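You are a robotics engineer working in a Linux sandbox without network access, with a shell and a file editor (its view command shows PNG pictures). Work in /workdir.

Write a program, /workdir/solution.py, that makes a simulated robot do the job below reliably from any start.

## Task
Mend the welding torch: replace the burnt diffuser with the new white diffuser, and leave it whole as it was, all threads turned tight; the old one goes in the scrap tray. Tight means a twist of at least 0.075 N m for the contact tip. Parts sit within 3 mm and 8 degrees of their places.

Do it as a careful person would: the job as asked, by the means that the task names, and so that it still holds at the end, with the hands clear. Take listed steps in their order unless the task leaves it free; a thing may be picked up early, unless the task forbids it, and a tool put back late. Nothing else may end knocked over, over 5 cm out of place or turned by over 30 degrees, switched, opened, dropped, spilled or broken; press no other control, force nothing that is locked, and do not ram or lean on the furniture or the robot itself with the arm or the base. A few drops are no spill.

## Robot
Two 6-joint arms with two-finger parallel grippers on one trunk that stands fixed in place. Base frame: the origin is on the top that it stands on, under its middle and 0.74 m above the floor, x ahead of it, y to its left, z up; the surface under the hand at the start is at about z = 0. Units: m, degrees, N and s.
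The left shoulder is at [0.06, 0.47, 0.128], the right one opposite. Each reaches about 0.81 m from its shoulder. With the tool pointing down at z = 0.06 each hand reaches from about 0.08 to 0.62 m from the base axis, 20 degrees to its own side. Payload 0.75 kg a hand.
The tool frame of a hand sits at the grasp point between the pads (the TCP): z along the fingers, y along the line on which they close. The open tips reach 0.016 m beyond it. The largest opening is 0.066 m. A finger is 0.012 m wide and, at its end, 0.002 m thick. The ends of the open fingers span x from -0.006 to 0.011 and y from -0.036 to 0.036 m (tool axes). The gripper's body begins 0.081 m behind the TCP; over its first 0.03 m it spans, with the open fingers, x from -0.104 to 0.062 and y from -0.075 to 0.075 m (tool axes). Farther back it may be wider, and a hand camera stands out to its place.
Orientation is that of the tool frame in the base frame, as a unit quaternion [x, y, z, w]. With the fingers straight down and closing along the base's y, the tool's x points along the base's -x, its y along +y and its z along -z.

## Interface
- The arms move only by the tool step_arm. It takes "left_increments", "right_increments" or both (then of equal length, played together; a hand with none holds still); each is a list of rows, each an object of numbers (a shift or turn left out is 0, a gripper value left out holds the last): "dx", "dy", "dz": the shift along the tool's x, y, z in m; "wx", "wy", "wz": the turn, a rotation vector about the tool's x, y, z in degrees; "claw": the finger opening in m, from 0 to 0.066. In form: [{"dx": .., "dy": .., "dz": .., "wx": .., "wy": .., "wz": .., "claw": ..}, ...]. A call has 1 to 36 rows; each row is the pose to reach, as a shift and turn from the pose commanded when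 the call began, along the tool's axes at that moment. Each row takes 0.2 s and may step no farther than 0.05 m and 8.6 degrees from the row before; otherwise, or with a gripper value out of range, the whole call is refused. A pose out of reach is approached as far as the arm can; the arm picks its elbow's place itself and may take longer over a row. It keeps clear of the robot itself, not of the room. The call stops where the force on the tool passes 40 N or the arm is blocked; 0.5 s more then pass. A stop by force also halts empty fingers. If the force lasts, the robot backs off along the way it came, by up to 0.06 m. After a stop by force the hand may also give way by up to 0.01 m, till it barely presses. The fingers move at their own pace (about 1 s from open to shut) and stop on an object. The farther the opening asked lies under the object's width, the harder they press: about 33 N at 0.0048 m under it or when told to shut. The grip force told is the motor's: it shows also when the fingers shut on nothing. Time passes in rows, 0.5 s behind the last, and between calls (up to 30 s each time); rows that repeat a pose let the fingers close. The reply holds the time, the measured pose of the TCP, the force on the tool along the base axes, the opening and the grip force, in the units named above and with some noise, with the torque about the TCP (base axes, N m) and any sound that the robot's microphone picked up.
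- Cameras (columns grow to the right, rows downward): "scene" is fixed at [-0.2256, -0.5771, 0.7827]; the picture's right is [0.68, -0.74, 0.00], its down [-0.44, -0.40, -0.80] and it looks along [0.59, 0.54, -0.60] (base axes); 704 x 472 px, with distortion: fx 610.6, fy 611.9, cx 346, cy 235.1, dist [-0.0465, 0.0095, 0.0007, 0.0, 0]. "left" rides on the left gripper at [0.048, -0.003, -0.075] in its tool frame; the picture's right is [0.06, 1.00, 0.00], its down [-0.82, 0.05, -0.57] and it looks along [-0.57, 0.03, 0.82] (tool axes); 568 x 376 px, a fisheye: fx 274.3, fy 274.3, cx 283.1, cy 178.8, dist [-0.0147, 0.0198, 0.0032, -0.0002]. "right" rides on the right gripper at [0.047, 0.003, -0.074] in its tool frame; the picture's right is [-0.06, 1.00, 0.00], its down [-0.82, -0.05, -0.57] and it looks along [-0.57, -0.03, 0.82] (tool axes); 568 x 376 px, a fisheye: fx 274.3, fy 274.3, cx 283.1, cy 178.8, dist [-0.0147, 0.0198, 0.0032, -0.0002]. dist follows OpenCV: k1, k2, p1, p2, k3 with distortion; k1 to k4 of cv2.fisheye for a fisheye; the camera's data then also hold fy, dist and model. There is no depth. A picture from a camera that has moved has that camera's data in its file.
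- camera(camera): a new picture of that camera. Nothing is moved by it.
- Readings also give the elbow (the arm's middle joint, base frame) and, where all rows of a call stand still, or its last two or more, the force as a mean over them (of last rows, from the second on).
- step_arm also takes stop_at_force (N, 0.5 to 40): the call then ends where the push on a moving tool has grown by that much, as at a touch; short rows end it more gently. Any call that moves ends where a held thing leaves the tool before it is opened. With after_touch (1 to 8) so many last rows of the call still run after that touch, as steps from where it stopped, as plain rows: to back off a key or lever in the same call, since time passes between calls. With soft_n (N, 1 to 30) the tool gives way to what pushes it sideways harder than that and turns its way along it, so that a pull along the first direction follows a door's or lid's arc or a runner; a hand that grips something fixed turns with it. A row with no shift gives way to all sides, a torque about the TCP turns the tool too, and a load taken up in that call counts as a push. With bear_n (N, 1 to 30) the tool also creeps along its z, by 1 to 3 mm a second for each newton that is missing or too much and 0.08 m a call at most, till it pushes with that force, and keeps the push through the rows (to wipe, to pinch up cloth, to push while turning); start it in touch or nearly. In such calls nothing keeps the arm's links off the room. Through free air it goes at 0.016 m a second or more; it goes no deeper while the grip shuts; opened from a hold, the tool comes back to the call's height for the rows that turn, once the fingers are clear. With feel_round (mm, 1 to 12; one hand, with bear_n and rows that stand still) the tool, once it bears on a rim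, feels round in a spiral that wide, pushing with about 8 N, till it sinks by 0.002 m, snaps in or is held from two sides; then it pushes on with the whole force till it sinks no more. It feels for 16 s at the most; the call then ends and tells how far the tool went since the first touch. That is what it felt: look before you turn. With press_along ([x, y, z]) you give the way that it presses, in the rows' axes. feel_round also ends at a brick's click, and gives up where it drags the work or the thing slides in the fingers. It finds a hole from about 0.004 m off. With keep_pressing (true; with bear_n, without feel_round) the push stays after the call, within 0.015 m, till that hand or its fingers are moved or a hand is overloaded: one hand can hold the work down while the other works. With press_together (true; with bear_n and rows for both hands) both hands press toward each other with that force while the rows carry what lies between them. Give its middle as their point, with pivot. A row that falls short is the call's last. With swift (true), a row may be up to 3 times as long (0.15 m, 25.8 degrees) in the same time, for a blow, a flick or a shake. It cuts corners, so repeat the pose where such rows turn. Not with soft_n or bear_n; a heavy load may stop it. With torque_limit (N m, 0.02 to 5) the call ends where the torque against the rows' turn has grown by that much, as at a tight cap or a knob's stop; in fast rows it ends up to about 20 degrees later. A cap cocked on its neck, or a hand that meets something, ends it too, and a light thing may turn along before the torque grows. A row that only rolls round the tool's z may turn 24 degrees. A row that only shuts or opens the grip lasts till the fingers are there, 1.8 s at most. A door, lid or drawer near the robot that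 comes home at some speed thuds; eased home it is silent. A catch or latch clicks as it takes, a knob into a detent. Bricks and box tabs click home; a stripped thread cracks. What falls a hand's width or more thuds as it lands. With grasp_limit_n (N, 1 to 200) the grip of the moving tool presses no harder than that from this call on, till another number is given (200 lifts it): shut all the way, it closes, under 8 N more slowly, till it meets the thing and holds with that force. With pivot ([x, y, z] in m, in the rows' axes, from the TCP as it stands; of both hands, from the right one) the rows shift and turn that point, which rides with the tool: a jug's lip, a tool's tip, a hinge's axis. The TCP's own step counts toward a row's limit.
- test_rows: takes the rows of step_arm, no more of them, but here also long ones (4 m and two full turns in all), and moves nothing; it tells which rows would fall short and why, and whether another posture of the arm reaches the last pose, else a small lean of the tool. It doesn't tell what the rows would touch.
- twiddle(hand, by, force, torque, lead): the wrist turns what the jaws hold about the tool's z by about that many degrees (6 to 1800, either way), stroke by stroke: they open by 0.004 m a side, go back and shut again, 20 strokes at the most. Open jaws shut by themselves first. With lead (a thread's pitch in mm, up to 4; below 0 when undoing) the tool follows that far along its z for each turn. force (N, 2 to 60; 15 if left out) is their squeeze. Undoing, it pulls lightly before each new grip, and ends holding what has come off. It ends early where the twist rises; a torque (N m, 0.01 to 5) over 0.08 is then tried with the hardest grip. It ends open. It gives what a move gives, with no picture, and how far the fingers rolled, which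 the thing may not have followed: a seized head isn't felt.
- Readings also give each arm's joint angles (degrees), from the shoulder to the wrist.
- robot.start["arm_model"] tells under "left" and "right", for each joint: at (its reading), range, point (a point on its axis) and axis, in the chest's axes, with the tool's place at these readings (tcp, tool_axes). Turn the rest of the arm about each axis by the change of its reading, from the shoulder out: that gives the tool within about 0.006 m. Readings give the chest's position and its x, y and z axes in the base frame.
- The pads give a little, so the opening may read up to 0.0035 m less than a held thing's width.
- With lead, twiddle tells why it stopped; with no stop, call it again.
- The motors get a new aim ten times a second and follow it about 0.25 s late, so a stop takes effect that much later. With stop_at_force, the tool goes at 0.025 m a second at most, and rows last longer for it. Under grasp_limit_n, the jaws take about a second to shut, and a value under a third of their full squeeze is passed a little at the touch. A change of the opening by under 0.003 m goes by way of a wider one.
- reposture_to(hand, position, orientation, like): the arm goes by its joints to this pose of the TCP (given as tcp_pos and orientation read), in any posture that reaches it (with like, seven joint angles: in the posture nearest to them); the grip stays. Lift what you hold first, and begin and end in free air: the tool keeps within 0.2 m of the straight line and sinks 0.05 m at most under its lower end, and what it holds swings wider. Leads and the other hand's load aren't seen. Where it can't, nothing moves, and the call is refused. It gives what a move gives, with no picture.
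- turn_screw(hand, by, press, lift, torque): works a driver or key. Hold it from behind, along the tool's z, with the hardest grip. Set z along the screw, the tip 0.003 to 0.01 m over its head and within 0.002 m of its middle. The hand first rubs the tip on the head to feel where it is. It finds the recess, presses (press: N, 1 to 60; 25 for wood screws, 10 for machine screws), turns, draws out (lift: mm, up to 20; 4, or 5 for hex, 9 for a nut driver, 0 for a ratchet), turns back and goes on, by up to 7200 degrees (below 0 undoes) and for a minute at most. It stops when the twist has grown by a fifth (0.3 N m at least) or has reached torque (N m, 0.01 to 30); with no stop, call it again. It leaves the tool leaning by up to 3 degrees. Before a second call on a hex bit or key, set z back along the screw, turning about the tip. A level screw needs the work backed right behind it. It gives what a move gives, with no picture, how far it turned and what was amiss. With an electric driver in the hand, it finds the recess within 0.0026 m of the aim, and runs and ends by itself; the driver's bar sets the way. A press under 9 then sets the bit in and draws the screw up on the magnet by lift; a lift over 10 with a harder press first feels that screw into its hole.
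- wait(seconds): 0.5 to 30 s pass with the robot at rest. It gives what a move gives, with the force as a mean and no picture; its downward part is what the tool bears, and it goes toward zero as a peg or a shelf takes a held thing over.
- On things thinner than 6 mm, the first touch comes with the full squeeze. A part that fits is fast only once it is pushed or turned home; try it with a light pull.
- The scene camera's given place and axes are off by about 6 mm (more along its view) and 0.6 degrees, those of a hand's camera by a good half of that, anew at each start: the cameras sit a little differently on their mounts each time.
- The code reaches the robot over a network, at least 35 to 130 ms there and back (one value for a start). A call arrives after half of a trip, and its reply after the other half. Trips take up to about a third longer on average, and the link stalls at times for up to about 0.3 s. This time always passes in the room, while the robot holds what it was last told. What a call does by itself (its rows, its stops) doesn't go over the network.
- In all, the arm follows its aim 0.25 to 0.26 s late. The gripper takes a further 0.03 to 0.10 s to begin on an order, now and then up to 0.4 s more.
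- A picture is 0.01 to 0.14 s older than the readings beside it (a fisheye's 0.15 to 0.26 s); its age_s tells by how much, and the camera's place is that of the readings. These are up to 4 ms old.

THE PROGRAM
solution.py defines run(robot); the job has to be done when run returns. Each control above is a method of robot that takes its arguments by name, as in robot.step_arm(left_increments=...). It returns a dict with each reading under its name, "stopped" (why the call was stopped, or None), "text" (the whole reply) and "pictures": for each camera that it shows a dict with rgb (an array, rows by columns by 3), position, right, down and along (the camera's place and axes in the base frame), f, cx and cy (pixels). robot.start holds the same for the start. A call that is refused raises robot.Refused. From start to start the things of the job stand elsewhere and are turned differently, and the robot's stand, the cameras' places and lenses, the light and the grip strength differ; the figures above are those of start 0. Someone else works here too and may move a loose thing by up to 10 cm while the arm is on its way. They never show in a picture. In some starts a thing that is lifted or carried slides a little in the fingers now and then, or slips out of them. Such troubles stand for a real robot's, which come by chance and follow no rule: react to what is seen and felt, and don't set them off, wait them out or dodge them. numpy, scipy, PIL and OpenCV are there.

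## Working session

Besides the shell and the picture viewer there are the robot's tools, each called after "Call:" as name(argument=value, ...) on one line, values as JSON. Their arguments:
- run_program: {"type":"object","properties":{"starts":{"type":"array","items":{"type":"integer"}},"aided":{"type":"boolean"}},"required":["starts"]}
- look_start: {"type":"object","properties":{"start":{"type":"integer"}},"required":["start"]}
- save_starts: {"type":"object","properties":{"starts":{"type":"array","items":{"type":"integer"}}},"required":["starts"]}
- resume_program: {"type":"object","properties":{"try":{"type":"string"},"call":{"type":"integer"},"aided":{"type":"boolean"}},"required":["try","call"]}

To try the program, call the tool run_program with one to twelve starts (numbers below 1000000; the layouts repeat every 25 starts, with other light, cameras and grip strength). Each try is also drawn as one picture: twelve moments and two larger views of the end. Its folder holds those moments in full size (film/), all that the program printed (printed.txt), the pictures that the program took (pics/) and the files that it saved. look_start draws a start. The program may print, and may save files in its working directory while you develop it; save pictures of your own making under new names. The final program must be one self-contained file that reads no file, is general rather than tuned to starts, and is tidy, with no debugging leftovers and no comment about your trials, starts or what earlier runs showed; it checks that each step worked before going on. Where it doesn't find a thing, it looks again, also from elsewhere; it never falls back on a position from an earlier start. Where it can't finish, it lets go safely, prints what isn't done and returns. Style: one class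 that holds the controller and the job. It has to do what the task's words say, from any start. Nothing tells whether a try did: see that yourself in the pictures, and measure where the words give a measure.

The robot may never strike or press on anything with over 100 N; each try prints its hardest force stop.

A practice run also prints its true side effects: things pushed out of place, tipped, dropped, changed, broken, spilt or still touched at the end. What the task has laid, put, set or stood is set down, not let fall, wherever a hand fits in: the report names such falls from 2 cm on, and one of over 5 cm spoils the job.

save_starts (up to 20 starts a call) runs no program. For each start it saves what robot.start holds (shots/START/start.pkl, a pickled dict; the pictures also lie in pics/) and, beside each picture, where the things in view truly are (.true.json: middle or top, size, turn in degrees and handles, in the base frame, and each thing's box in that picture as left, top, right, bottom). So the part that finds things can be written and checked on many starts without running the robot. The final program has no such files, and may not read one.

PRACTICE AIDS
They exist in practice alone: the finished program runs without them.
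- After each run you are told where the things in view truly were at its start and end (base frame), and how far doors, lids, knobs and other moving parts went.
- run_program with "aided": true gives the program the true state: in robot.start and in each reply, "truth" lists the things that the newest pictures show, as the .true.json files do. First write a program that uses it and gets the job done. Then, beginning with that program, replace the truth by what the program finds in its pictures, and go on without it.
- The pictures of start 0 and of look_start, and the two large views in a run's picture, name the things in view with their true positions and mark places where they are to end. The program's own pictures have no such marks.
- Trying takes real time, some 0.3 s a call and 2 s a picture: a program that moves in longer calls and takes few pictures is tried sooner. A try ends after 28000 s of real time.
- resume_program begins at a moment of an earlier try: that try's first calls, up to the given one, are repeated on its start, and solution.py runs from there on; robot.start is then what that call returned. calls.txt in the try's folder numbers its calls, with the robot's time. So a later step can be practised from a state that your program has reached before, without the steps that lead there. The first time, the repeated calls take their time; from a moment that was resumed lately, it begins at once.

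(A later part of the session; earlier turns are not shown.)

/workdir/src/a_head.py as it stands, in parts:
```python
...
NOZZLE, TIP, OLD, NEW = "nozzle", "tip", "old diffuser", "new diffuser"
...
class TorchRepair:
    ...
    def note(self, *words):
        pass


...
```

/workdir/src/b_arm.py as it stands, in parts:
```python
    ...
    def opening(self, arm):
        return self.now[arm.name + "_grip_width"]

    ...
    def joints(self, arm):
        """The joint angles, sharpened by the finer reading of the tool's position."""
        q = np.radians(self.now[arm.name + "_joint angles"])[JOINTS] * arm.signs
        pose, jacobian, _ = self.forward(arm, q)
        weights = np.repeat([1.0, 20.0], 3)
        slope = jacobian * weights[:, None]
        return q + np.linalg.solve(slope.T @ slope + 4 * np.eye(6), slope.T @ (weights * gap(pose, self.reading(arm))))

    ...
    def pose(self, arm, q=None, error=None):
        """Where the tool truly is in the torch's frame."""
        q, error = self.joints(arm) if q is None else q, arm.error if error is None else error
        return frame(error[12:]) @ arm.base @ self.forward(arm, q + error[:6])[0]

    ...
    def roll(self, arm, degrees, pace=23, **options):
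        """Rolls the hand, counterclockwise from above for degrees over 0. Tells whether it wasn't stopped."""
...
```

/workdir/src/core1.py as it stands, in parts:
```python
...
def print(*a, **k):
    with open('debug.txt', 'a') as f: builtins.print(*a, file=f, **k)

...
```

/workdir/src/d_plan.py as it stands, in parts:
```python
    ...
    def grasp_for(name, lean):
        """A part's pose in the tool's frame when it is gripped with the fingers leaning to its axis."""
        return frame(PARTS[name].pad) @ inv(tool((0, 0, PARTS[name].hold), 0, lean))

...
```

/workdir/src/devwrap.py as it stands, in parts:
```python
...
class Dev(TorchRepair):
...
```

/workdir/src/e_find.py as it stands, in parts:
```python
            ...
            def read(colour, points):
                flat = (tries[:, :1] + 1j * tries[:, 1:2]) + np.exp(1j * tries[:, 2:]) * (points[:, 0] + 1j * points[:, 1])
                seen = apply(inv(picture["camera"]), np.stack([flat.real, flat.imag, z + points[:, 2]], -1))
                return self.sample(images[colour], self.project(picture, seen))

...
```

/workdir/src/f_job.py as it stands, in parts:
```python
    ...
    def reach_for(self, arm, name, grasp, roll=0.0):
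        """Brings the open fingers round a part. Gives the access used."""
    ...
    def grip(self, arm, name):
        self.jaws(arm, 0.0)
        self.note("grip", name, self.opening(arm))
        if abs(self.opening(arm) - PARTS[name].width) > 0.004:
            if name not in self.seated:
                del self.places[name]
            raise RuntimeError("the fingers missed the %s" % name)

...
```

```bash
cd /workdir && cat src/f_job.py src/d_plan.py
```

```text
    # ---- Handling ----

    def reach_for(self, arm, name, grasp, roll=0.0):
        """Brings the open fingers round a part. Gives the access used."""
        part, steady = PARTS[name], name in self.seated
        for _ in range(5):
            place = self.places[name]
            access = self.access(arm, name, place, grasp, True, roll)
            if access is None:
                raise RuntimeError("the %s can't be reached" % name)
            self.go(arm, access.hover, access.opening)
            picture = self.look(arm)
            if not steady and not self.spot(picture, name, place[:3, 3], 0.13):
                del self.places[name]
                raise RuntimeError("the %s is no longer where it was" % name)
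            middle = UP * part.length / 2
            shift = apply(self.places[name], middle) - apply(place, middle)
            turn = np.cross(place[:3, 2], self.places[name][:3, 2])
            if norm(shift) < 0.005 and norm(turn) < 0.15 and (picture["sure"] or not steady):
                break
        else:
            raise RuntimeError("the %s couldn't be made out" % name)
        turn *= np.sign(place[:3, 2] @ self.places[name][:3, 2])
        change = frame(apply(self.places[name], middle), rot(turn)) @ frame(-apply(place, middle))
        access.place, access.pose = change @ access.place, change @ access.pose
        self.settle(arm, frame(UP * access.height) @ access.pose, part.pad, 0.0015)
        self.feed(arm, access.pose, -UP, 0.012, part.pad, lag=0.012)
        if steady:
            self.look(arm)
        self.settle(arm, access.pose, part.pad, 0.0007)
        return access

    def grip(self, arm, name):
        self.jaws(arm, 0.0)
        self.note("grip", name, self.opening(arm))
        if abs(self.opening(arm) - PARTS[name].width) > 0.004:
            if name not in self.seated:
                del self.places[name]
            raise RuntimeError("the fingers missed the %s" % name)

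    def lift(self, arm, name, place, height):
        """Draws a gripped part straight up from its place."""
        arm.part, arm.grasp = name, inv(self.pose(arm)) @ place
        arm.grasp = frame((0, -apply(arm.grasp, UP * PARTS[name].hold)[1], 0)) @ arm.grasp
        del self.places[name]
        self.seated.discard(name)
        goal = frame(UP * height) @ (place @ inv(arm.grasp) if self.on_torch(place) else self.pose(arm))
        if self.feed(arm, goal, UP, 0.01, arm.grasp[:3, 3], lag=0.04) > 0.01:
            arm.part, self.places[name] = None, place
            self.seated |= {name} if self.on_torch(place) else set()
            raise RuntimeError("the %s doesn't come off" % name)

    def pick(self, arm, name, grasp):
        access = self.reach_for(arm, name, grasp)
        self.grip(arm, name)
        self.lift(arm, name, access.place, access.height if self.on_torch(access.place) else 0.04)

    def insert(self, arm, goal, roll=0.0):
        """Lowers the held part onto the table, or onto or into its mate, until it rests there."""
        name, part = arm.part, PARTS[arm.part]
        for _ in range(3):
            grasp, access = arm.grasp, self.access(arm, name, goal, arm.grasp, False, roll)
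            if access is None:
                raise RuntimeError("the %s can't be brought to its place" % name)
            self.go(arm, access.hover)
            self.look(arm)
            if norm(gap(grasp, arm.grasp)[:3]) < 0.1:
                break

        def at(height, offset=(0, 0)):
            return frame((*offset, height - goal[2, 3])) @ access.place @ inv(arm.grasp)

        def lower(height, step, offset=(0, 0), **options):
            return self.feed(arm, at(height, offset), -UP, step, arm.grasp[:3, 3], **options)

        mouth = STEM_TOP if self.on_torch(goal) else None
        self.settle(arm, at(goal[2, 3] + access.height), arm.grasp[:3, 3], 0.0015)
        if mouth is None:
            lower(goal[2, 3] + 0.006, 0.012, lag=0.012)
            if lower(goal[2, 3] - 0.005, 0.003, lag=0.003) > 0.012:
                raise RuntimeError("something is under the %s" % name)
            return access
        lower(mouth + 0.005, 0.01, lag=0.012)
        for offset in 0.0015 * np.array([(0, 0), (0, 0), (1, 0), (-1, 0), (0, 1), (0, -1)]):
            self.look(arm)
            self.settle(arm, at(mouth + 0.004, offset), arm.grasp[:3, 3], 0.0004)
            depth = max(goal[2, 3], mouth - 0.007)
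            if depth + lower(depth - 0.002, 0.0025, offset, lag=0.005) - 0.002 < mouth - 0.002:
                break
            self.feed(arm, at(mouth + 0.005), UP, 0.005, arm.grasp[:3, 3], lag=0.03)
        else:
            raise RuntimeError("the %s doesn't go on" % name)
        if lower(goal[2, 3] - 0.004, 0.005, guided=True, lag=0.025 if name == NOZZLE else 0.009) > 0.008:
            raise RuntimeError("the %s doesn't go home" % name)
        return access

    def let_go(self, arm, name, access):
        """Opens the fingers from a part that rests in its place and draws them away."""
        self.relax(arm)
        arm.part, self.places[name], self.last_seen[name] = None, access.place, access.place[:3, 3] * [1, 1, 0]
        self.seated |= {name} if self.on_torch(access.place) else set()
        self.jaws(arm, PARTS[name].width + SPARE)
        height = PARTS[name].length - PARTS[name].hold + 0.024
        self.feed(arm, frame(UP * height) @ self.pose(arm), UP, 0.015, lag=0.03)

    def put(self, arm, goal):
        self.let_go(arm, arm.part, self.insert(arm, goal))

    def free_arms(self):
        return [arm for arm in self.arms if not arm.part]

    def carry(self, name, goal, arms):
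        """Takes a part to a place with a single grip, if one of the arms can. Tells whether it did."""
        plan = self.plan(arms, name, self.find(name), goal)
        if plan:
            self.note("carry", name, plan.arm.name, plan.lean, round(plan.cost, 2), (goal[:3, 3] * 1e3).round())
            self.pick(plan.arm, name, plan.grasp)
            self.put(plan.arm, goal)
        return bool(plan)

    def blocks(self, name, spot):
        """Tells whether a part that stood at a spot would keep the helper from fetching the new diffuser."""
        if name == NEW or NEW in self.seated or NEW not in self.places:
            return False
        places, self.places = self.places, dict(self.places, **{name: spot})
        plan = self.plan([self.helper], NEW, places[NEW], SEATS[NEW])
        self.places = places
        return plan is None

    def set_aside(self, name, takers, goal):
        """Stands a part on a free spot from which one of the takers can bring it to the goal. Tells whether it did."""
        holder = next((arm for arm in self.arms if arm.part == name), None)
        source = self.pose(holder) if holder else self.find(name)
        if not holder and not self.plan(self.free_arms(), name, source):
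            return False
        options = []
        for spot in self.free_spots(name, (source[:3, 3] + goal[:3, 3]) / 2)[:60]:
            there = (self.access(holder, name, spot, holder.grasp, False) if holder
                     else self.plan(self.free_arms(), name, source, spot))
            back = there and not self.blocks(name, spot) and self.plan(takers, name, spot, goal)
            if back:
                options.append((there.cost + back.cost + 0.05 * len(options), spot))
                if len(options) > 2 * min(cost for cost, _ in options):
                    break
        if not options:
            return False
        spot = min(options, key=lambda option: option[0])[1]
        return self.put(holder, spot) or True if holder else self.carry(name, spot, self.free_arms())

    def bring(self, name, goal):
        """Takes a part to a place with the free hands, if need be by way of another. Tells whether it did."""
        arms = self.free_arms()
        return self.carry(name, goal, arms) or self.set_aside(name, arms, goal) and self.carry(name, goal, arms)

    # ---- The job ----

    def unscrew(self, arm):
        """Turns the tip out stroke by stroke, with a light pull after each, and keeps hold of it."""
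        access = self.reach_for(arm, TIP, self.grasp_for(TIP, 0), np.radians(-120))
        stroke = 60 * int((arm.limits[5, 1] - 0.15 - self.joints(arm)[5]) / np.radians(60))
        for _ in range(3000 // stroke):
            self.grip(arm, TIP)
            if not self.roll(arm, stroke):
                raise RuntimeError("the tip doesn't turn")
            self.places[TIP] = frame(UP * PITCH * stroke / 360) @ self.places[TIP]
            place, held, command = self.places[TIP][2, 3], self.pose(arm), self.command(arm)
            if self.feed(arm, frame(UP * 0.005) @ held, UP, 0.003, guided=True, lag=0.005) < 0.002:
                grasp = inv(held) @ frame(UP * (place - access.place[2, 3])) @ access.place @ spin(stroke)
                return self.lift(arm, TIP, self.pose(arm) @ grasp, 0.015)
            self.play(arm, [command])
            self.jaws(arm, PARTS[TIP].width + 0.011)
            self.roll(arm, -stroke)
            goal = frame(UP * (place - access.place[2, 3])) @ access.place @ inv(self.grasp_for(TIP, 0))
            self.settle(arm, goal, PARTS[TIP].pad, 0.001)
        raise RuntimeError("the tip doesn't come out")

    def screw_in(self, arm):
        access = self.insert(arm, frame(UP * THREAD) @ SEATS[TIP], np.radians(130))
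        raise SystemExit

    def scrap_place(self):
        return self.find("tray") @ frame(UP * 0.004)

    def mend(self):
        """Does what is left of the job, from whatever state it is in."""
        if not self.turner:
            ways = [self.access(arm, TIP, SEATS[TIP], self.grasp_for(TIP, 0), True) for arm in self.arms]
            self.turner = self.arms[int(np.argmin([way.cost if way else np.inf for way in ways]))]
            self.helper = self.other(self.turner)
        for arm in self.arms:
            if arm.part not in (None, TIP):
                self.set_aside(arm.part, self.arms, self.scrap_place() if arm.part == OLD else SEATS[arm.part])
        if TIP in self.seated and NEW not in self.seated:
            if not self.plan([self.helper], NEW, self.find(NEW), SEATS[NEW]):
                self.set_aside(NEW, [self.helper], SEATS[NEW])
            if NOZZLE in self.seated:
                self.mark("nozzle")
                if not self.set_aside(NOZZLE, self.arms, SEATS[NOZZLE]):
                    raise RuntimeError("there is no way to take the nozzle off")
            self.mark("unscrew")
            self.unscrew(self.turner)
        if OLD in self.seated:
            self.mark("old")
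            if not self.bring(OLD, self.scrap_place()):
                self.set_aside(OLD, self.arms, self.scrap_place())
        if NEW not in self.seated:
            self.mark("new")
            if OLD in self.seated or not self.bring(NEW, SEATS[NEW]):
                if self.turner.part:
                    self.put(self.turner, TIP_LOOSE)
                raise RuntimeError("one hand alone can't swap the diffusers")
        if not self.tight:
            self.mark("screw")
            self.screw_in(self.turner)
        if NOZZLE not in self.seated:
            self.mark("close")
            self.bring(NOZZLE, SEATS[NOZZLE])

    def recover(self):
        """After a step has failed, frees the hands from the work and draws them up."""
        for arm in self.arms:
            try:
                self.check_hold(arm)
            except RuntimeError as trouble:
                print(trouble)
            if not arm.resting and self.pose(arm)[2, 3] < 0.26:
                self.relax(arm)
                if not arm.part and self.opening(arm) < 0.03:
                    self.jaws(arm, self.opening(arm) + SPARE)
                self.feed(arm, frame(UP * 0.06) @ self.pose(arm), UP, 0.015, lag=0.03)

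    def run(self):
        self.survey()
        self.mark("surveyed")
        self.keep_on()

    def keep_on(self):
        for _ in range(5):
            try:
                return self.mend()
            except RuntimeError as trouble:
                self.note("trouble", trouble)
                self.recover()
    # ---- Planning ----

    def distances(self, points, ignore=(), only=SHAPES):
        """How far each point is, at least, from the nearest known thing."""
        nearest = np.full(len(points), np.inf)
        for name, place in self.places.items():
            if name in only and name not in ignore:
                local = apply(inv(place), points)
                for part in SHAPES[name]:
                    if part.planes is not None:
                        nearest = np.minimum(nearest, (part.planes[:, :3] @ local.T + part.planes[:, 3:]).max(0))
        return nearest

    def body(self, arm, q, opening):
        """Points of the hand and the forearm, each with its radius and the room that it should have."""
        pose, _, joints = self.forward(arm, q + arm.error[:6])
        hand, room = hand_points(opening)
        links = np.vstack([np.linspace(joints[2], joints[4], 12), np.linspace(joints[4], apply(pose, (0, 0, -0.14)), 4)])
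        points = apply(frame(arm.error[12:]) @ arm.base, np.vstack([apply(pose, hand), links]))
        return points, np.r_[0 * room, [0.04] * len(links)], np.r_[room, [0.02] * len(links)]

    def clearance(self, arm, q, opening, ignore=(), passing=False, load=None):
        """The smallest ratio of room had to room wanted. A passing hand wants more, also for what it holds."""
        points, radii, room = self.body(arm, q, opening)
        name, grasp = load or (passing and arm.part, arm.grasp)
        if name:
            held = apply(self.pose(arm, q) @ grasp, SHAPES[name][0].points[::2])
            points, radii = np.vstack([points, held]), np.r_[radii, np.zeros(len(held))]
            room = np.r_[room, np.full(len(held), 0.002)]
        ratio = ((np.minimum(self.distances(points, ignore), points[:, 2]) - radii) / (room + 0.012 * passing)).min()
        if passing:
            other = self.other(arm)
            there, thick, _ = self.body(other, self.joints(other), self.opening(other))
            ratio = min(ratio, (cdist(points[::3], there[::3]) - radii[::3, None] - thick[::3]).min() / 0.04)
        return ratio

    @staticmethod
    def grasp_for(name, lean):
        """A part's pose in the tool's frame when it is gripped with the fingers leaning to its axis."""
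        return frame(PARTS[name].pad) @ inv(tool((0, 0, PARTS[name].hold), 0, lean))

    def on_torch(self, place):
        return norm(place[:2, 3]) < 0.008 and place[2, 3] > 0.09

    def access(self, arm, name, place, grasp, taking, roll=0.0, budget=np.inf):
        """The cheapest way for an arm to take a part from a place or to put it there, or None.

        Gives the place turned to suit, the tool's pose there, its opening, and the joint angles at which it
        hovers over it. Where room is short, a loose part is taken off centre: the closing fingers draw it in."""
        part, standing, on_torch = PARTS[name], place[2, 2] > 0.9, self.on_torch(place)
        ignore = [name] + [n for n in self.seated if on_torch]
        turns = [spin(angle) for angle in (range(0, 360, 60 if name == TIP else 10) if standing else (0, 180))]
        if name in (OLD, NEW) and not standing:
            turns += [frame((0, 0, part.length)) @ spin(180, 1) @ turn for turn in turns]
        height = part.length - part.hold + 0.024 if standing else 0.035
        height = max(height, on_torch * (part.entry - place[2, 3] + 0.014))

        def cramp(room):
            return 3 * max(0, 1.2 - room) if room > 0.4 else np.inf

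        best = None
        for aside in (0, -0.008, 0.008, -0.016, 0.016) if taking and not on_torch else (0,):
            opening, options = part.width + SPARE + 2 * abs(aside), []
            hand, wanted = hand_points(opening)
            for turned in (place @ turn for turn in turns if 40 * abs(aside) < budget and opening < 0.066):
                pose = turned @ inv(grasp) @ frame((0, aside, 0))
                if pose[2, 2] < -0.5 and norm(apply(pose, WRIST) - self.shoulder(arm)) < REACH:
                    points = apply(pose, hand)
                    least = cramp((np.minimum(self.distances(points, ignore), points[:, 2]) / wanted).min())
                    q = self.solve(arm, pose) if 40 * abs(aside) + least < budget else None
                    if q is not None:
                        strain = 0.3 * abs(q[3]) + 0.05 * (q[5] - roll) ** 2 + max(0, 0.6 - q[2]) + max(0, 0.6 - q[4])
                        options.append((40 * abs(aside) + strain, least, turned, pose, q))
            for cost, least, turned, pose, q in sorted(options, key=lambda option: sum(option[:2])):
                if cost + least >= budget:
                    break
                path = [frame(UP * z) @ pose for z in np.linspace(0, height, 4)]
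                path = [self.solve(arm, self.within_reach(arm, p, part.pad) if name == TIP else p, q) for p in path]
                if all(q is not None for q in path):
                    rooms = [self.clearance(arm, q, opening, ignore) for q in path]
                    rooms += [self.clearance(arm, q, part.width, ignore, load=(name, grasp)) for q in path[1:] if aside]
                    cost += cramp(min(rooms))
                    if cost < budget:
                        budget, best = cost, SimpleNamespace(
                            cost=cost, place=turned, pose=pose, opening=opening, height=height, hover=path[-1])
        return best

    def plan(self, arms, name, source=None, goal=None):
        """The arm and the grasp that best take a part from one place to another, or None."""
        best = SimpleNamespace(cost=np.inf)
        for lean, arm in product(LEANS, arms):
            cost, grasp = abs(lean) / 60, self.grasp_for(name, lean)
            for place in (place for place in (goal, source) if place is not None):
                access = cost < best.cost and self.access(arm, name, place, grasp, place is source, 0, best.cost - cost)
                cost += access.cost if access else np.inf
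            if cost < best.cost:
                best = SimpleNamespace(cost=cost, arm=arm, grasp=grasp, lean=lean)
        return best if best.cost < np.inf else None

    def free_spots(self, name, near):
        """Places on the table with room all round for a part to stand, the nearest to a point first."""
        spots = apply(self.arms[0].base, [(x, y, 0.01) for x in np.arange(0.13, 0.46, 0.03) for y in np.arange(-0.36, 0.37, 0.03)])
        room = np.minimum(self.distances(spots, [name]), norm(spots[:, :2], axis=1) - 0.05)
        room = np.min([room] + [norm((spots - self.shoulder(arm))[:, :2], axis=1) - 0.16 for arm in self.arms], axis=0)
        apart = np.minimum(self.distances(spots, [name], only=set(PARTS) - self.seated), 0.16)
        order = np.argsort(norm((spots - near)[:, :2], axis=1) - 2 * np.minimum(room, 0.08) - 2 * apart)
        return [frame(spots[i] * [1, 1, 0]) for i in order if room[i] > 0.045]
```

```bash
cd /workdir && cat src/devwrap.py; python3 - <<'E'
import json,glob
f=sorted(glob.glob('shots/13/pics/*scene.true.json'))[0]
print(open(f).read()[:1500])
E
cut -c1-230 runs/014_start13/debug.txt | awk 'NR<60' | sed 's/(\[\|\])//g' | cut -c1-200 | head -50
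```

```text
# ======== development wrapper ========
import pickle, time, traceback, os
np.set_printoptions(precision=4, suppress=True, linewidth=220)
RESUME = None
TRUE = {"gas nozzle": NOZZLE, "contact tip": TIP, "burnt diffuser": OLD, "white diffuser": NEW, "scrap tray": "tray", "torch leaflet": "leaflet"}


class Counting:
    def __init__(self, robot, dev):
        self.r, self.dev, self.start, self.Refused = robot, dev, robot.start, robot.Refused

    def __getattr__(self, name):
        def call(**kw):
            try:
                rep = getattr(self.r, name)(**kw)
            except self.Refused as e:
                self.dev.note("REFUSED", name, str(e)[:300]); raise
            self.dev.calls += 1
            if rep.get("truth"): self.dev.truth = rep["truth"]
            extra = [l for l in rep["text"].split("\n") if not l.startswith(("left_", "right_", "chest", "time_s", "left joints", "right joints"))]
            if name != "camera" and (extra or rep.get("stopped")): self.dev.note("  TEXT", name, rep.get("stopped"), extra)
            return rep
        return call


class Dev(TorchRepair):
    def __init__(self, robot):
        self.calls, self.truth, self.log, self.origin, self.cpu = 0, robot.start.get("truth"), [], None, time.process_time()
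        self.moves, self.told = [], {}
        self.out = open("debug.txt", "a", buffering=1)
        if "arm_model" in robot.start and robot.start["time_s"] < 0.01:
            super().__init__(Counting(robot, self))
            for t in self.truth or []:
                if t["name"] == "gas nozzle": self.origin = np.array(t["centre"]) * [1, 1, 0]
        else:
            for path in RESUME:
                state = pickle.load(open(path, "rb"))
                if abs(state["now"]["left_tcp_pos"][0] - robot.start["left_tcp_pos"][0]) + abs(state["now"]["right_tcp_pos"][1] - robot.start["right_tcp_pos"][1]) < 0.003: break
            self.__dict__.update(state); self.robot = Counting(robot, self)
            self.turner, self.helper = [self.arms[i] if i is not None else None for i in self.roles]
            if "left_tcp_pos" in robot.start: self.now = robot.start
            self.note("RESUMED", path)

    def note(self, *words):
        print(f"[{self.calls} {self.now['time_s']:.0f}s]", *words, file=self.out)

    def mark(self, tag):
        self.roles = [None if a is None else int(a is self.arms[1]) for a in (self.turner, self.helper)]
        state = {k: v for k, v in self.__dict__.items() if k not in ("robot", "log", "out", "turner", "helper", "last", "moves")}
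        state["now"] = {k: v for k, v in self.now.items() if k != "pictures"}
        pickle.dump(state, open(f"state_{tag}.pkl", "wb"))
        self.note("MARK", tag, "call", self.calls, "cpu", round(time.process_time() - self.cpu))

    def true_parts(self):
        if self.origin is None: return {}
        return {TRUE[t["name"]]: t for t in self.truth or [] if t["name"] in TRUE}

    def compare(self):
        places = dict(self.places, **{a.part: self.pose(a) @ a.grasp for a in self.arms if a.part})
        for name, t in self.true_parts().items():
            if name in PARTS:
                c = (np.array(t["centre"]) - self.origin) * 1e3
                mine = apply(places[name], UP * PARTS[name].length / 2) * 1e3 if name in places else None
                if (mine is None or norm(c - mine) > 2 or any(a.part == name for a in self.arms)) and self.told.get(name) != tuple(c.round()):
                    self.told[name] = tuple(c.round())
                    self.note("      TRUE", name, c.round(1), "tilt", t["tilt"], "yaw", t["yaw"], "| mine-true", None if mine is None else ((mine - c).round(1), round(float(np.degrees(np.arccos(np.clip(places[name][2, 2], -1, 1)))), 1)))

    def look(self, arm):
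        before = pickle.dumps(dict(arms=self.arms, places=self.places, seated=self.seated))
        picture = super().look(arm)
        self.log.append(dict(hand=arm.name, before=before, after=pickle.dumps(dict(arms=self.arms, places=self.places, seated=self.seated)), call=self.calls,
                             pic={k: v for k, v in picture.items() if k not in ("smooth", "hidden")}, truth=self.truth, origin=self.origin,
                             now={k: v for k, v in self.now.items() if k != "pictures"}))
        self.note("LOOK", len(self.log) - 1, arm.name, picture["sure"], "tcp", (self.pose(arm)[:3, 3] * 1e3).round(1), "err", np.degrees(arm.error[:6]).round(1))
        self.compare()
        return picture

    def play(self, arm, commands, claw=None, **options):
        q0, u0 = self.joints(arm), self.command(arm)
        done = super().play(arm, commands, claw, **options)
        import sys
        self.moves.append(dict(arm=arm.name, q0=q0, u0=u0, q=self.joints(arm), u=self.command(arm), f=self.now[arm.name + "_wrist_force"], t=self.now[arm.name + "_wrist_torque"],
                               part=arm.part, w=self.opening(arm), by=sys._getframe(1).f_code.co_name + "/" + sys._getframe(2).f_code.co_name, call=self.calls, time=self.now["time_s"]))
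        return done

    def go_on(self):
        self.keep_on()


def run(robot):
    dev = Dev(robot)
    try:
        dev.go_on() if dev.places else dev.run()
    except BaseException:
        dev.note(traceback.format_exc()); print(traceback.format_exc()[-600:])
    finally:
        dev.note("END cpu", round(time.process_time() - dev.cpu))
        pickle.dump(dev.log, open("log.pkl", "wb")); pickle.dump(dev.moves, open("moves.pkl", "wb"))
{"time_s": 0.0, "things": [{"name": "white diffuser", "centre": [0.349, 0.047, 0.012], "size": [0.02, 0.02, 0.024], "yaw": -129.0, "tilt": 0, "foot_top_z": [0.0, 0.024], "box": [355, 320, 366, 337]}, {"name": "contact tip", "centre": [0.26, 0.0, 0.163], "size": [0.015, 0.018, 0.045], "yaw": -90.0, "tilt": 0, "foot_top_z": [0.14, 0.185]}, {"name": "gas nozzle", "centre": [0.26, 0.0, 0.145], "size": [0.027, 0.027, 0.084], "yaw": -90.0, "tilt": 0, "foot_top_z": [0.103, 0.187], "box": [408, 266, 427, 314]}, {"name": "torch scrap", "top": [0.21, -0.24, 0.004], "size": [0.124, 0.104], "yaw": -90.0}, {"name": "scrap tray", "centre": [0.21, -0.24, 0.015], "size": [0.13, 0.11, 0.03], "yaw": -90.0, "tilt": 0, "foot_top_z": [0.0, 0.03], "box": [479, 271, 566, 338]}, {"name": "torch leaflet", "centre": [0.506, 0.097, 0.133], "size": [0.42, 0.193, 0.265], "yaw": -90.0, "tilt": 0, "foot_top_z": [0.0, 0.265], "box": [155, 137, 403, 366]}]}
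[398 469s] RESUMED /workdir/runs/013_start13/state_nearly.pkl
[400 470s] on q5 112.2 tn -0.75 z 172.18 [-1.7, -7.2, -0.7] 0.2 0.014 [(0.137, -95.0, 0, [0.125, 0.149, (0.163, 150.0, 0, [0.14, 0.185]
[401 471s] on q5 110.19 tn -0.24 z 172.18 [-2.6, -10.1, -4.9] 0.0 0.014 [(0.137, -95.0, 0, [0.125, 0.149, (0.163, 148.0, 0, [0.14, 0.185]
[402 472s] on q5 108.79 tn -0.34 z 172.19 [-2.0, -9.6, -4.3] 0.02 0.014 [(0.137, -95.0, 0, [0.125, 0.149, (0.163, 147.0, 0, [0.14, 0.185]
[403 473s] on q5 107.32 tn -0.37 z 172.17 [-3.8, -11.3, -3.8] 0.09 0.014 [(0.137, -95.0, 0, [0.125, 0.149, (0.163, 145.0, 0, [0.14, 0.185]
[404 474s] on q5 105.69 tn -0.24 z 172.18 [-0.6, -2.9, 0.7] 0.03 0.014 [(0.137, -95.0, 0, [0.125, 0.149, (0.163, 143.0, 0, [0.14, 0.185]
[405 474s] on q5 104.2 tn -0.25 z 172.19 [-0.3, -2.7, -0.1] 0.03 0.014 [(0.137, -95.0, 0, [0.125, 0.149, (0.163, 142.0, 0, [0.14, 0.185]
[406 475s] on q5 102.8 tn -0.35 z 172.09 [0.4, -1.6, 0.6] 0.04 0.014 [(0.137, -95.0, 0, [0.125, 0.149, (0.163, 141.0, 0, [0.14, 0.185]
[407 476s] on q5 101.32 tn -0.37 z 172.09 [-3.4, -8.7, -3.7] 0.04 0.014 [(0.137, -95.0, 0, [0.125, 0.149, (0.163, 139.0, 0, [0.14, 0.185]
[408 477s] on q5 100.78 tn -1.33 z 172.1 [-1.8, -6.9, -0.2] 0.24 0.014 [(0.137, -95.0, 0, [0.125, 0.149, (0.163, 139.0, 0, [0.14, 0.185]
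[409 478s] on q5 99.51 tn -1.56 z 172.08 [-3.5, -9.5, -5.4] 0.34 0.0143 [(0.137, -95.0, 0, [0.125, 0.149, (0.163, 139.0, 0, [0.14, 0.185]
[410 479s] back q5 99.5 tn -0.55 z 172.18 [-2.9, -10.4, -4.1] 0.2 0.0143 [(0.137, -95.0, 0, [0.125, 0.149, (0.163, 139.0, 0, [0.14, 0.185]
[411 480s] back q5 99.81 tn 0.14 z 172.08 [-4.6, -12.5, -3.4] 0.0 0.0143 [(0.137, -95.0, 0, [0.125, 0.149, (0.163, 139.0, 0, [0.14, 0.185]
[412 481s] back q5 100.31 tn 0.64 z 172.09 [2.7, 5.6, 9.5] -0.06 0.0143 [(0.137, -95.0, 0, [0.125, 0.149, (0.163, 139.0, 0, [0.14, 0.185]
[413 481s] back q5 101.29 tn 0.66 z 172.1 [-3.7, -9.3, -3.5] -0.16 0.014 [(0.137, -95.0, 0, [0.125, 0.149, (0.163, 139.0, 0, [0.14, 0.185]
[414 482s] back q5 102.38 tn 0.57 z 172.09 [1.0, 3.9, 5.0] -0.04 0.014 [(0.137, -95.0, 0, [0.125, 0.149, (0.163, 140.0, 0, [0.14, 0.185]
[415 483s] back q5 103.51 tn 0.44 z 172.1 [2.5, 6.7, 9.3] -0.06 0.014 [(0.137, -95.0, 0, [0.125, 0.149, (0.163, 141.0, 0, [0.14, 0.185]
[416 484s] back q5 104.88 tn 0.07 z 172.19 [-2.4, -6.8, 0.4] -0.02 0.014 [(0.137, -95.0, 0, [0.125, 0.149, (0.163, 142.0, 0, [0.14, 0.185]
[417 485s] back q5 105.58 tn 0.37 z 172.21 [-2.6, -6.3, 1.0] -0.05 0.014 [(0.137, -95.0, 0, [0.125, 0.149, (0.163, 143.0, 0, [0.14, 0.185]
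[418 485s] back q5 106.71 tn 0.24 z 172.19 [2.4, 6.1, 9.3] -0.02 0.014 [(0.137, -95.0, 0, [0.125, 0.149, (0.163, 144.0, 0, [0.14, 0.185]
[419 486s] back q5 107.41 tn 0.54 z 172.18 [-4.3, -9.5, -10.1] -0.05 0.014 [(0.137, -95.0, 0, [0.125, 0.149, (0.163, 145.0, 0, [0.14, 0.185]
[420 487s] back q5 108.68 tn 0.27 z 172.21 [-1.8, -4.7, -0.5] -0.05 0.014 [(0.137, -95.0, 0, [0.125, 0.149, (0.163, 146.0, 0, [0.14, 0.185]
[421 488s] back q5 109.48 tn 0.47 z 172.21 [-2.0, -5.4, -0.7] -0.05 0.014 [(0.137, -95.0, 0, [0.125, 0.149, (0.163, 147.0, 0, [0.14, 0.185]
[422 488s]   TEXT step_arm None ['right hand out of reach, approached as far as the arm can: row 4 (row 4: joint 6 at its end (1 is at the shoulder); short by 0.002 m and 14.0 degrees)']
[423 490s] far back q5 175.0 tn -0.11 z 172.39 [-0.1, -2.0, 6.9] 0.02 0.014 [(0.137, -95.0, 0, [0.125, 0.149, (0.163, -148.0, 0, [0.14, 0.185]
[424 491s] far on q5 82.0 tn -2.13 z 172.05 [2.9, 9.6, 10.5] 0.33 0.0158 [(0.137, -95.0, 0, [0.125, 0.149, (0.163, 138.0, 0, [0.14, 0.185]
[425 492s] on q5 79.68 tn -1.31 z 171.94 [-1.9, -0.7, 1.4] 0.32 0.016 [(0.137, -95.0, 0, [0.125, 0.149, (0.163, 138.0, 0, [0.14, 0.185]
[428 494s]   TEXT twiddle None ['fingers rolled: 112.0', 'strokes: 6']
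[428 608s] twiddle q5 -50.31 tn -171.31 z 119.17 [0.9, 5.1, 1.5] 0.0 0.066 [(0.137, -139.0, 0, [0.125, 0.149, (0.163, 138.0, 0, [0.14, 0.185]
[428 608s] time_s: 608.2
left_tcp_pos: [0.2353, 0.4962, 0.2655]
left_orientation: [-0.034, 0.999, -0.026, 0.019]
left_wrist_force: [-0.2, 0.1, 0.0]
left_mean force: [-0.01, -0.03, -0.1]
left_wrist_torque: [0.0, 0.05, 0.01]
left_grip_width: 0.0333
left_gripper_force: 0.0
left_joint angles: [-12.2, -35.0, 0.0, 114.1, 3.4, 99.3, -7.8]
left_elbow: [-0.0599, 0.4441, 0.4081]
right_tcp_pos: [0.2493, 0.0091, 0.118]
right_orientation: [-0.157, 0.988, 0.003, 0.002]
right_wrist_force: [0.9, 5.1, 1.5]
right_mean force: [1.19, 3.29, 2.29]
right_wrist_torque: [-0.14, 0.05, 0.0]
right_grip_width: 0.066
right_gripper_force: 0.0
right_joint angles: [68.5, 33.5, 0.0, 61.8, 0.0, 84.4, 50.3]
right_elbow: [0.139, -0.2697, 0.3451]
chest position: [0.0, 0.0001, 0.1279]
chest axes: [[1.0, 0.0, 0.0], [0.0, 1.0, 0.0], [0.0, 0.0, 1.0]]
```

```bash
cd /workdir && cat > dev/e12.py <<'E'
def go_on(self):
    arm = self.turner
    def tipt():
        t = [x for x in self.truth if x["name"] == "contact tip"][0]
        return int(round(t["centre"][2] * 1e3)) % 10, int(t["yaw"])
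    def steps(tag, step, n, limit=9):
        out = []
        for k in range(n):
            self.roll(arm, step, pace=max(1, abs(step) / 2))
            tq = self.now[arm.name + "_wrist_torque"][2]
            out.append("%d/%d:%d" % (*tipt(), round(tq * 100)))
            if abs(tq) > limit: break
        self.note(tag, "q5", round(np.degrees(self.joints(arm)[5]), 1), "z", round(self.pose(arm)[2, 3] * 1e3, 2), " ".join(out))
    access = self.reach_for(arm, TIP, self.grasp_for(TIP, 0), np.radians(60))
    self.grip(arm, TIP)
    steps("on", -1.5, 10, 0.33)
    steps("on", -3, 40, 0.33)
    steps("undo", 1.5, 24)
    steps("far", 100, 1)
    steps("on", -80, 1)
    steps("on", -3, 40, 0.33)
    steps("undo", 1.5, 24)
Dev.go_on = go_on
E
python3 dev/build.py dev runs/013_start13/state_unscrew.pkl dev/e12.py; cat dev/build.py
```

```text
1335 lines
import sys,re
parts=['a_head','b_arm','c_vision','d_plan','e_find','f_job']
def source(): return ''.join(open(f'/workdir/src/{p}.py').read().rstrip('\n')+'\n'+('\n' if p in('a_head','b_arm') else '') for p in parts)
if __name__=='__main__':
    s=source()
    if sys.argv[1]=='dev':
        w=open('/workdir/src/devwrap.py').read()
        rs=[a for a in sys.argv[2:] if a.endswith('.pkl')]; ex=[a for a in sys.argv[2:] if a.endswith('.py')]
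        w=w.replace('RESUME = None','RESUME = '+repr(['/workdir/'+r for r in rs]))
        s+=w+''.join('\n'+open(e).read() for e in ex)
    open('/workdir/solution.py','w').write(s); compile(s,'s','exec'); print(len(s.split('\n')),'lines')
```

Call:
resume_program(try="runs/013_start13", call=99, aided=true)

```text
start 13: the program ran to its end; ended at 191 s after 40 calls; force stops 0; side effects: torch tip is still touched; picture: runs/016_start13/film.png
truly, at the start (base frame, m): white diffuser middle [0.349, 0.047, 0.012], turned -129.0 degrees; contact tip middle [0.26, 0.0, 0.163], turned -90.0 degrees; gas nozzle middle [0.26, 0.0, 0.145], turned -90.0 degrees; torch scrap top [0.21, -0.24, 0.004], turned -90.0 degrees; scrap tray middle [0.21, -0.24, 0.015], turned -90.0 degrees; torch leaflet middle [0.506, 0.097, 0.133], turned -90.0 degrees
truly, at the end (base frame, m): white diffuser middle [0.349, 0.047, 0.012], turned -129.0 degrees; contact tip middle [0.26, 0.0, 0.163], turned -61.0 degrees; gas nozzle middle [0.14, -0.024, 0.042], turned -83.0 degrees; burnt diffuser middle [0.261, 0.001, 0.137], turned -90.0 degrees; torch scrap top [0.21, -0.24, 0.004], turned -90.0 degrees; torch leaflet middle [0.506, 0.097, 0.133], turned -90.0 degrees; scrap tray middle [0.21, -0.24, 0.015], turned -90.0 degrees

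  File "solution.py", line 352, in roll
    self.now = self.robot.step_arm(**{arm.name + "_increments": [{"wz": a} for a in angles.tolist()]}, **options)
               ~~~~~~~~~~~~~~~~~~~^^^^^^^^^^^^^^^^^^^^^^^^^^^^^^^^^^^^^^^^^^^^^^^^^^^^^^^^^^^^^^^^^^^^^^^^^^^^^^^
  File "solution.py", line 1227, in call
    rep = getattr(self.r, name)(**kw)
    return self._answer()
           ~~~~~~~~~~~~^^
Refused: row 1 steps farther than a row can; nothing moved
```

```bash
cd /workdir && grep -v "settle\|feed\|refine\|LOOK" runs/016_start13/debug.txt | cut -c1-600 | head -12
```

```text
[99 153s] RESUMED /workdir/runs/013_start13/state_unscrew.pkl
[99 153s] travel right 0 1 0.76 [-68.  35.  41.   1. 102.  53.]
[110 164s] grip tip 0.014
[113 166s] on q5 50.8 z 171.71 3/-90:20 3/-90:31 3/-90:36
[114 167s] on q5 48.1 z 171.7 3/-90:49
[138 191s] undo q5 81.8 z 171.82 3/-90:17 3/-90:9 3/-90:-1 3/-90:-4 3/-90:-15 3/-89:-4 3/-87:-8 3/-86:-2 3/-84:-3 3/-82:-3 3/-81:-6 3/-79:0 3/-78:-4 3/-76:-5 3/-75:-3 3/-73:-3 3/-72:-7 3/-70:-6 3/-69:-3 3/-68:-2 3/-66:-1 3/-65:-5 3/-63:-6 3/-61:-6
[138 191s] REFUSED step_arm row 1 steps farther than a row can; nothing moved
[138 191s] Traceback (most recent call last):
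  File "solution.py", line 1305, in run
    dev.go_on() if dev.places else dev.run()
    ~~~~~~~~~^^
  File "solution.py", line 1330, in go_on
```

```bash
cd /workdir && cat > dev/e12.py <<'E'
def go_on(self):
    arm = self.turner
    def tipt():
        t = [x for x in self.truth if x["name"] == "contact tip"][0]
        return int(round(t["centre"][2] * 1e3)) % 10, int(t["yaw"])
    def steps(tag, step, n, limit=9):
        out = []
        for k in range(n):
            self.roll(arm, step, pace=min(23, max(1, abs(step) / 2)))
            tq = self.now[arm.name + "_wrist_torque"][2]
            out.append("%d/%d:%d" % (*tipt(), round(tq * 100)))
            if abs(tq) > limit: break
        self.note(tag, "q5", round(np.degrees(self.joints(arm)[5]), 1), "z", round(self.pose(arm)[2, 3] * 1e3, 2), self.now[arm.name + "_wrist_force"], self.opening(arm), " ".join(out))
    access = self.reach_for(arm, TIP, self.grasp_for(TIP, 0), np.radians(-10))
    self.grip(arm, TIP)
    steps("undo", 1.5, 12)
    steps("on", -3, 50, 0.3)
    steps("undo", 1.0, 16)
    steps("far", 100, 1)
    steps("on", -80, 1)
    steps("on", -3, 50, 0.3)
    steps("undo", 1.0, 16)
Dev.go_on = go_on
E
python3 dev/build.py dev runs/013_start13/state_unscrew.pkl dev/e12.py
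```

```text
1335 lines
```

Call:
resume_program(try="runs/013_start13", call=99, aided=true)

```text
start 13: the program ran to its end; ended at 256 s after 114 calls; force stops 0; side effects: torch tip is still touched; picture: runs/017_start13/film.png
truly, at the start (base frame, m): white diffuser middle [0.349, 0.047, 0.012], turned -129.0 degrees; contact tip middle [0.26, 0.0, 0.163], turned -90.0 degrees; gas nozzle middle [0.26, 0.0, 0.145], turned -90.0 degrees; torch scrap top [0.21, -0.24, 0.004], turned -90.0 degrees; scrap tray middle [0.21, -0.24, 0.015], turned -90.0 degrees; torch leaflet middle [0.506, 0.097, 0.133], turned -90.0 degrees
truly, at the end (base frame, m): white diffuser middle [0.349, 0.047, 0.012], turned -129.0 degrees; contact tip middle [0.26, 0.0, 0.162], turned -172.0 degrees; gas nozzle middle [0.14, -0.024, 0.042], turned -83.0 degrees; burnt diffuser middle [0.261, 0.001, 0.137], turned -90.0 degrees; torch scrap top [0.21, -0.24, 0.004], turned -90.0 degrees; torch leaflet middle [0.506, 0.097, 0.133], turned -90.0 degrees; scrap tray middle [0.21, -0.24, 0.015], turned -90.0 degrees
```

```bash
cd /workdir && grep -v "settle\|feed\|refine\|LOOK" runs/017_start13/debug.txt | cut -c1-900 | head -14
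```

```text
[99 153s] RESUMED /workdir/runs/013_start13/state_unscrew.pkl
[99 153s] travel right 0 1 0.76 [-68.  35.  41.   1. 102.  -7.]
[117 169s] grip tip 0.014
[129 180s] undo q5 11.2 z 171.06 [0.1, -0.7, -5.6] 0.014 3/-89:-6 3/-88:-5 3/-86:-1 3/-85:-5 3/-83:-2 3/-81:-4 3/-80:-7 3/-79:-6 3/-77:-4 3/-76:-4 3/-74:-1 3/-72:-4
[149 200s] on q5 -47.5 z 171.09 [0.5, -1.6, -6.3] 0.0143 3/-74:4 3/-78:3 3/-81:3 3/-84:0 3/-87:1 3/-90:2 3/-93:2 3/-96:3 3/-99:6 3/-102:1 3/-105:7 3/-108:2 3/-111:4 3/-114:3 3/-117:3 3/-120:7 3/-123:7 3/-126:1 3/-128:15 3/-128:37
[165 212s] undo q5 -32.9 z 171.38 [-1.3, -5.4, -10.2] 0.014 3/-128:9 3/-128:0 3/-128:-5 3/-128:-10 3/-128:-19 3/-127:-5 3/-125:-5 3/-125:-6 3/-124:-3 3/-122:-5 3/-122:-7 3/-120:-1 3/-119:-8 3/-119:-8 3/-118:-5 3/-116:-3
[166 214s] far q5 66.7 z 171.68 [2.7, 9.1, -0.2] 0.014 3/-17:-1
[167 215s] on q5 -11.9 z 171.49 [4.2, 8.9, 0.2] 0.014 3/-95:2
[197 244s] on q5 -101.2 z 171.5 [1.3, -0.1, -6.3] 0.0143 3/-99:6 3/-102:1 3/-105:5 3/-108:4 3/-111:6 3/-114:5 3/-117:5 3/-120:5 3/-122:2 3/-126:4 3/-129:0 3/-132:1 3/-135:3 3/-138:5 3/-141:8 3/-144:5 3/-147:3 3/-150:0 3/-153:6 3/-156:5 2/-159:4 2/-162:7 2/-164:1 2/-168:7 2/-170:7 2/-173:15 2/-176:25 2/-178:24 2/-180:29 2/178:39
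[213 256s] undo q5 -87.6 z 171.78 [-0.7, -1.3, -7.1] 0.014 2/178:7 2/178:-3 2/178:-5 2/178:-7 2/178:-13 2/179:-17 2/179:-26 2/179:-27 2/-180:-25 2/-179:-24 2/-178:-20 2/-176:-17 2/-176:-15 2/-175:-16 2/-173:-14 2/-172:-7
[213 256s] END cpu 1
```

```bash
cd /workdir && cat > dev/e12.py <<'E'
def go_on(self):
    arm = self.turner
    def tipt():
        t = [x for x in self.truth if x["name"] == "contact tip"][0]
        return int(round(t["centre"][2] * 1e3)) % 10, int(t["yaw"])
    def steps(tag, step, n, limit=9, pace=23):
        out = []
        for k in range(n):
            self.roll(arm, step, pace=pace)
            tq = self.now[arm.name + "_wrist_torque"][2]
            out.append("%d/%d:%d" % (*tipt(), round(tq * 100)))
            if abs(tq) > limit: break
        self.note(tag, "q5", round(np.degrees(self.joints(arm)[5]), 1), "z", round(self.pose(arm)[2, 3] * 1e3, 2), self.now[arm.name + "_wrist_force"], self.opening(arm), " ".join(out))
    access = self.reach_for(arm, TIP, self.grasp_for(TIP, 0), np.radians(-10))
    steps("before", 0.1, 1)
    self.grip(arm, TIP)
    steps("gripped", -0.1, 1)
    for k in range(5):
        steps("undo fast", 60, 1)
        y0 = tipt()[1]
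        steps("on fast", -64, 1)
        if self.now[arm.name + "_wrist_torque"][2] < 0.25:
            steps("on chunks", -7, 14, 0.25)
        steps("undo slow", 1.5, 8)
        steps("on fast", -16, 1)
Dev.go_on = go_on
E
python3 dev/build.py dev runs/013_start13/state_unscrew.pkl dev/e12.py;  awk '/MARK inserted/{f=1} f' runs/013_start13/debug.txt | grep "stroke\|TEXT" | cut -c1-200 | head -20
```

```text
1338 lines
[337 395s] ('stroke', True) q5 -6.81 tension [-0.14  0.23  0.05 -0.31  0.13 -0.75] z 176.81 [3.7, 3.1, 8.3] [-0.14, -0.24, 0.04] 0.014 [([0.26, 0.0, 0.167], 30.0, 0)]
[338 397s] ('stroke', True) q5 -127.19 tension [-0.24  0.04  0.25 -0.25 -0.39 -0.37] z 176.09 [-1.4, -8.6, 4.7] [-0.02, -0.1, 0.03] 0.014 [([0.26, 0.0, 0.167], -91.0, 0)]
[347 408s] ('stroke', True) q5 -6.21 tension [-0.11 -0.92  0.18 -0.18  0.4  -0.68] z 175.73 [1.7, -0.8, -2.1] [0.13, 0.04, 0.04] 0.014 [([0.26, 0.0, 0.166], 151.0, 0)]
[348 410s] ('stroke', True) q5 -126.3 tension [-0.23 -0.9   0.1  -0.15 -0.14 -0.59] z 175.5 [1.1, 0.4, 4.2] [0.05, 0.07, 0.03] 0.014 [([0.26, 0.0, 0.166], 31.0, 0)]
[356 419s] ('stroke', True) q5 -5.29 tension [-0.1  -0.99 -0.24 -0.02  0.19 -0.94] z 176.54 [-1.9, -6.3, -0.6] [0.21, -0.04, 0.03] 0.014 [([0.26, 0.0, 0.166], -88.0, 0)]
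[357 421s] ('stroke', True) q5 -125.4 tension [-0.17 -1.14 -0.1  -0.12 -0.51 -0.83] z 175.94 [-1.8, -6.4, -0.2] [0.17, -0.09, 0.06] 0.014 [([0.26, 0.0, 0.165], 152.0, 0)]
[370 434s] ('stroke', True) q5 -5.92 tension [-0.09 -1.83 -0.65 -0.11  0.27 -0.65] z 175.84 [-2.2, -8.4, -10.6] [0.23, -0.1, 0.07] 0.014 [([0.26, 0.0, 0.165], 31.0, 0)]
[371 436s] ('stroke', True) q5 -126.21 tension [-0.18 -1.94 -0.52 -0.17 -0.32 -0.36] z 175.52 [0.0, -3.4, -3.5] [0.08, -0.18, 0.06] 0.014 [([0.26, 0.0, 0.164], -89.0, 0)]
[379 446s] ('stroke', True) q5 -6.29 tension [-0.1  -1.1  -0.18 -0.25  0.33 -0.76] z 172.68 [5.3, 11.8, 8.4] [-0.28, -0.02, 0.03] 0.014 [([0.26, 0.0, 0.164], 151.0, 0)]
[380 448s] ('stroke', True) q5 -126.41 tension [-0.09 -1.13 -0.2  -0.37 -0.16 -0.63] z 172.33 [-0.2, -1.0, 0.2] [0.06, -0.22, 0.03] 0.014 [([0.26, 0.0, 0.164], 31.0, 0)]
[389 458s] ('stroke', True) q5 -6.49 tension [-0.12 -1.19  0.06 -0.21  0.52 -0.44] z 171.92 [7.1, 12.0, 2.3] [0.01, 0.0, 0.05] 0.014 [([0.26, 0.0, 0.163], -89.0, 0)]
[390 458s]   TEXT step_arm stopped in row 6 (right hand): the torque grew by the amount asked; the commanded pose is now the measured one ['stopped in row 6 (right hand): the torque grew by the amount
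[391 461s] ('stroke', False) q5 -126.02 tension [-0.01 -0.01  0.01  0.03 -0.   -0.08] z 171.39 [-0.3, -1.5, 7.0] [0.03, 0.02, -0.03] 0.014 [([0.26, 0.0, 0.163], 151.0, 0)]
[399 469s]   TEXT step_arm stopped in row 3 (right hand): the torque grew by the amount asked; the commanded pose is now the measured one ['stopped in row 3 (right hand): the torque grew by the amount
```

Call:
resume_program(try="runs/013_start13", call=99, aided=true)

```text
start 13: the program ran to its end; ended at 225 s after 84 calls; force stops 1, the hardest at 48 N; side effects: torch tip is still touched; picture: runs/018_start13/film.png
truly, at the start (base frame, m): white diffuser middle [0.349, 0.047, 0.012], turned -129.0 degrees; contact tip middle [0.26, 0.0, 0.163], turned -90.0 degrees; gas nozzle middle [0.26, 0.0, 0.145], turned -90.0 degrees; torch scrap top [0.21, -0.24, 0.004], turned -90.0 degrees; scrap tray middle [0.21, -0.24, 0.015], turned -90.0 degrees; torch leaflet middle [0.506, 0.097, 0.133], turned -90.0 degrees
truly, at the end (base frame, m): white diffuser middle [0.349, 0.047, 0.012], turned -129.0 degrees; gas nozzle middle [0.14, -0.024, 0.042], turned -83.0 degrees; burnt diffuser middle [0.261, 0.001, 0.137], turned -90.0 degrees; torch scrap top [0.21, -0.24, 0.004], turned -90.0 degrees; torch leaflet middle [0.506, 0.097, 0.133], turned -90.0 degrees; scrap tray middle [0.21, -0.24, 0.015], turned -90.0 degrees
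```

```bash
cd /workdir && grep -v "settle\|feed\|refine\|LOOK" runs/018_start13/debug.txt | cut -c1-400 | head -34
```

```text
[99 153s] RESUMED /workdir/runs/013_start13/state_unscrew.pkl
[99 153s] travel right 0 1 0.76 [-68.  35.  41.   1. 102.  -7.]
[111 164s] before q5 -6.7 z 171.24 [-1.0, -1.6, -1.1] 0.0278 3/-90:0
[112 165s] grip tip 0.014
[113 166s] gripped q5 -6.7 z 171.24 [-1.1, -1.0, 0.6] 0.014 3/-90:-1
[114 167s] undo fast q5 52.5 z 171.46 [1.3, 5.6, 6.4] 0.014 3/-31:-2
[115 168s] on fast q5 -10.2 z 171.2 [2.8, 7.1, 7.0] 0.014 3/-93:3
[128 178s] on chunks q5 -100.1 z 170.83 [2.7, 7.3, 10.3] 0.0143 3/-101:1 3/-108:2 3/-115:2 3/-122:2 3/-129:5 3/-135:6 3/-143:1 3/-150:4 3/-157:7 2/-163:6 2/-170:12 2/-176:25 2/179:35
[136 184s] undo slow q5 -90.6 z 170.83 [-1.4, -4.2, -0.5] 0.014 2/179:-1 2/179:-2 2/179:-20 2/179:-21 2/180:-24 2/-179:-25 2/-177:-19 2/-175:-16
[137 185s] on fast q5 -104.1 z 170.82 [-0.5, -3.4, 1.3] 0.0143 2/177:41
[138 186s] undo fast q5 -46.4 z 171.02 [0.5, 3.7, 3.7] 0.014 3/-131:-5
[139 188s] on fast q5 -107.7 z 171.11 [-0.2, 0.4, 1.1] 0.0145 2/176:42
[147 194s] undo slow q5 -99.0 z 171.02 [1.7, 4.3, 3.2] 0.014 2/175:14 2/175:8 2/175:1 2/175:-4 2/176:-9 2/176:-15 2/176:-21 2/176:-29
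[148 194s] on fast q5 -112.1 z 171.1 [-1.7, -2.0, -2.2] 0.015 2/176:32
[149 196s] undo fast q5 -54.5 z 171.04 [-5.0, -7.0, 0.7] 0.0145 2/-162:-8
[150 197s] on fast q5 -116.0 z 171.67 [2.4, 14.7, -0.5] 0.0065 2/172:34
[158 203s] undo slow q5 -106.0 z 171.45 [1.1, 18.0, 9.0] 0.0057 2/172:13 2/172:0 2/172:-3 2/172:-3 2/173:-6 2/173:2 2/173:2 2/173:5
[159 204s] on fast q5 -120.7 z 171.62 [3.7, 21.8, -0.3] 0.004 2/173:25
[160 204s]   TEXT step_arm stopped in row 3 (right hand): the held thing left the tool; the commanded pose is now the measured one ['stopped in row 3 (right hand): the held thing left the tool; the commanded pose is now the measured one']
[161 206s] undo fast q5 -98.9 z 169.22 [-2.4, -2.6, 1.1] 0.0 2/173:2
[162 207s] on fast q5 -159.8 z 170.16 [9.5, 26.8, 8.0] 0.0 2/173:66
[170 213s] undo slow q5 -150.3 z 170.03 [1.9, 12.1, 9.0] 0.0 2/173:42 2/173:44 2/173:39 2/173:23 2/173:27 2/173:20 2/173:7 2/173:16
[171 214s] on fast q5 -166.1 z 169.35 [-0.8, 3.4, 4.8] 0.0 2/173:2
[172 215s] undo fast q5 -107.3 z 165.45 [1.3, 2.9, 3.3] 0.0 2/173:0
[173 216s] on fast q5 -166.5 z 167.45 [11.0, 30.7, -1.4] 0.0 2/173:94
[181 223s] undo slow q5 -157.5 z 167.79 [9.8, 35.3, 13.9] 0.0 2/173:57 2/173:47 2/173:54 2/173:56 2/173:53 2/173:48 2/173:40 2/173:42
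[182 223s]   TEXT step_arm stopped in row 1 (right hand): the force on the tool passed its limit at 48 N (the readings are from after the stop); the commanded pose is now the measured one ['stops so far: 1, the hardest at 48 N', 'stopped in row 1 (right hand): the force on the tool passed its limit at 48 N (the readings are from after the stop); the commanded pose is now the measured one']
[183 224s]   TEXT reposture_to None ['stops so far: 1, the hardest at 48 N']
[183 224s] on fast q5 -167.2 z 167.28 [1.8, 4.4, 6.3] 0.0 2/174:1
[183 224s] END cpu 1
```

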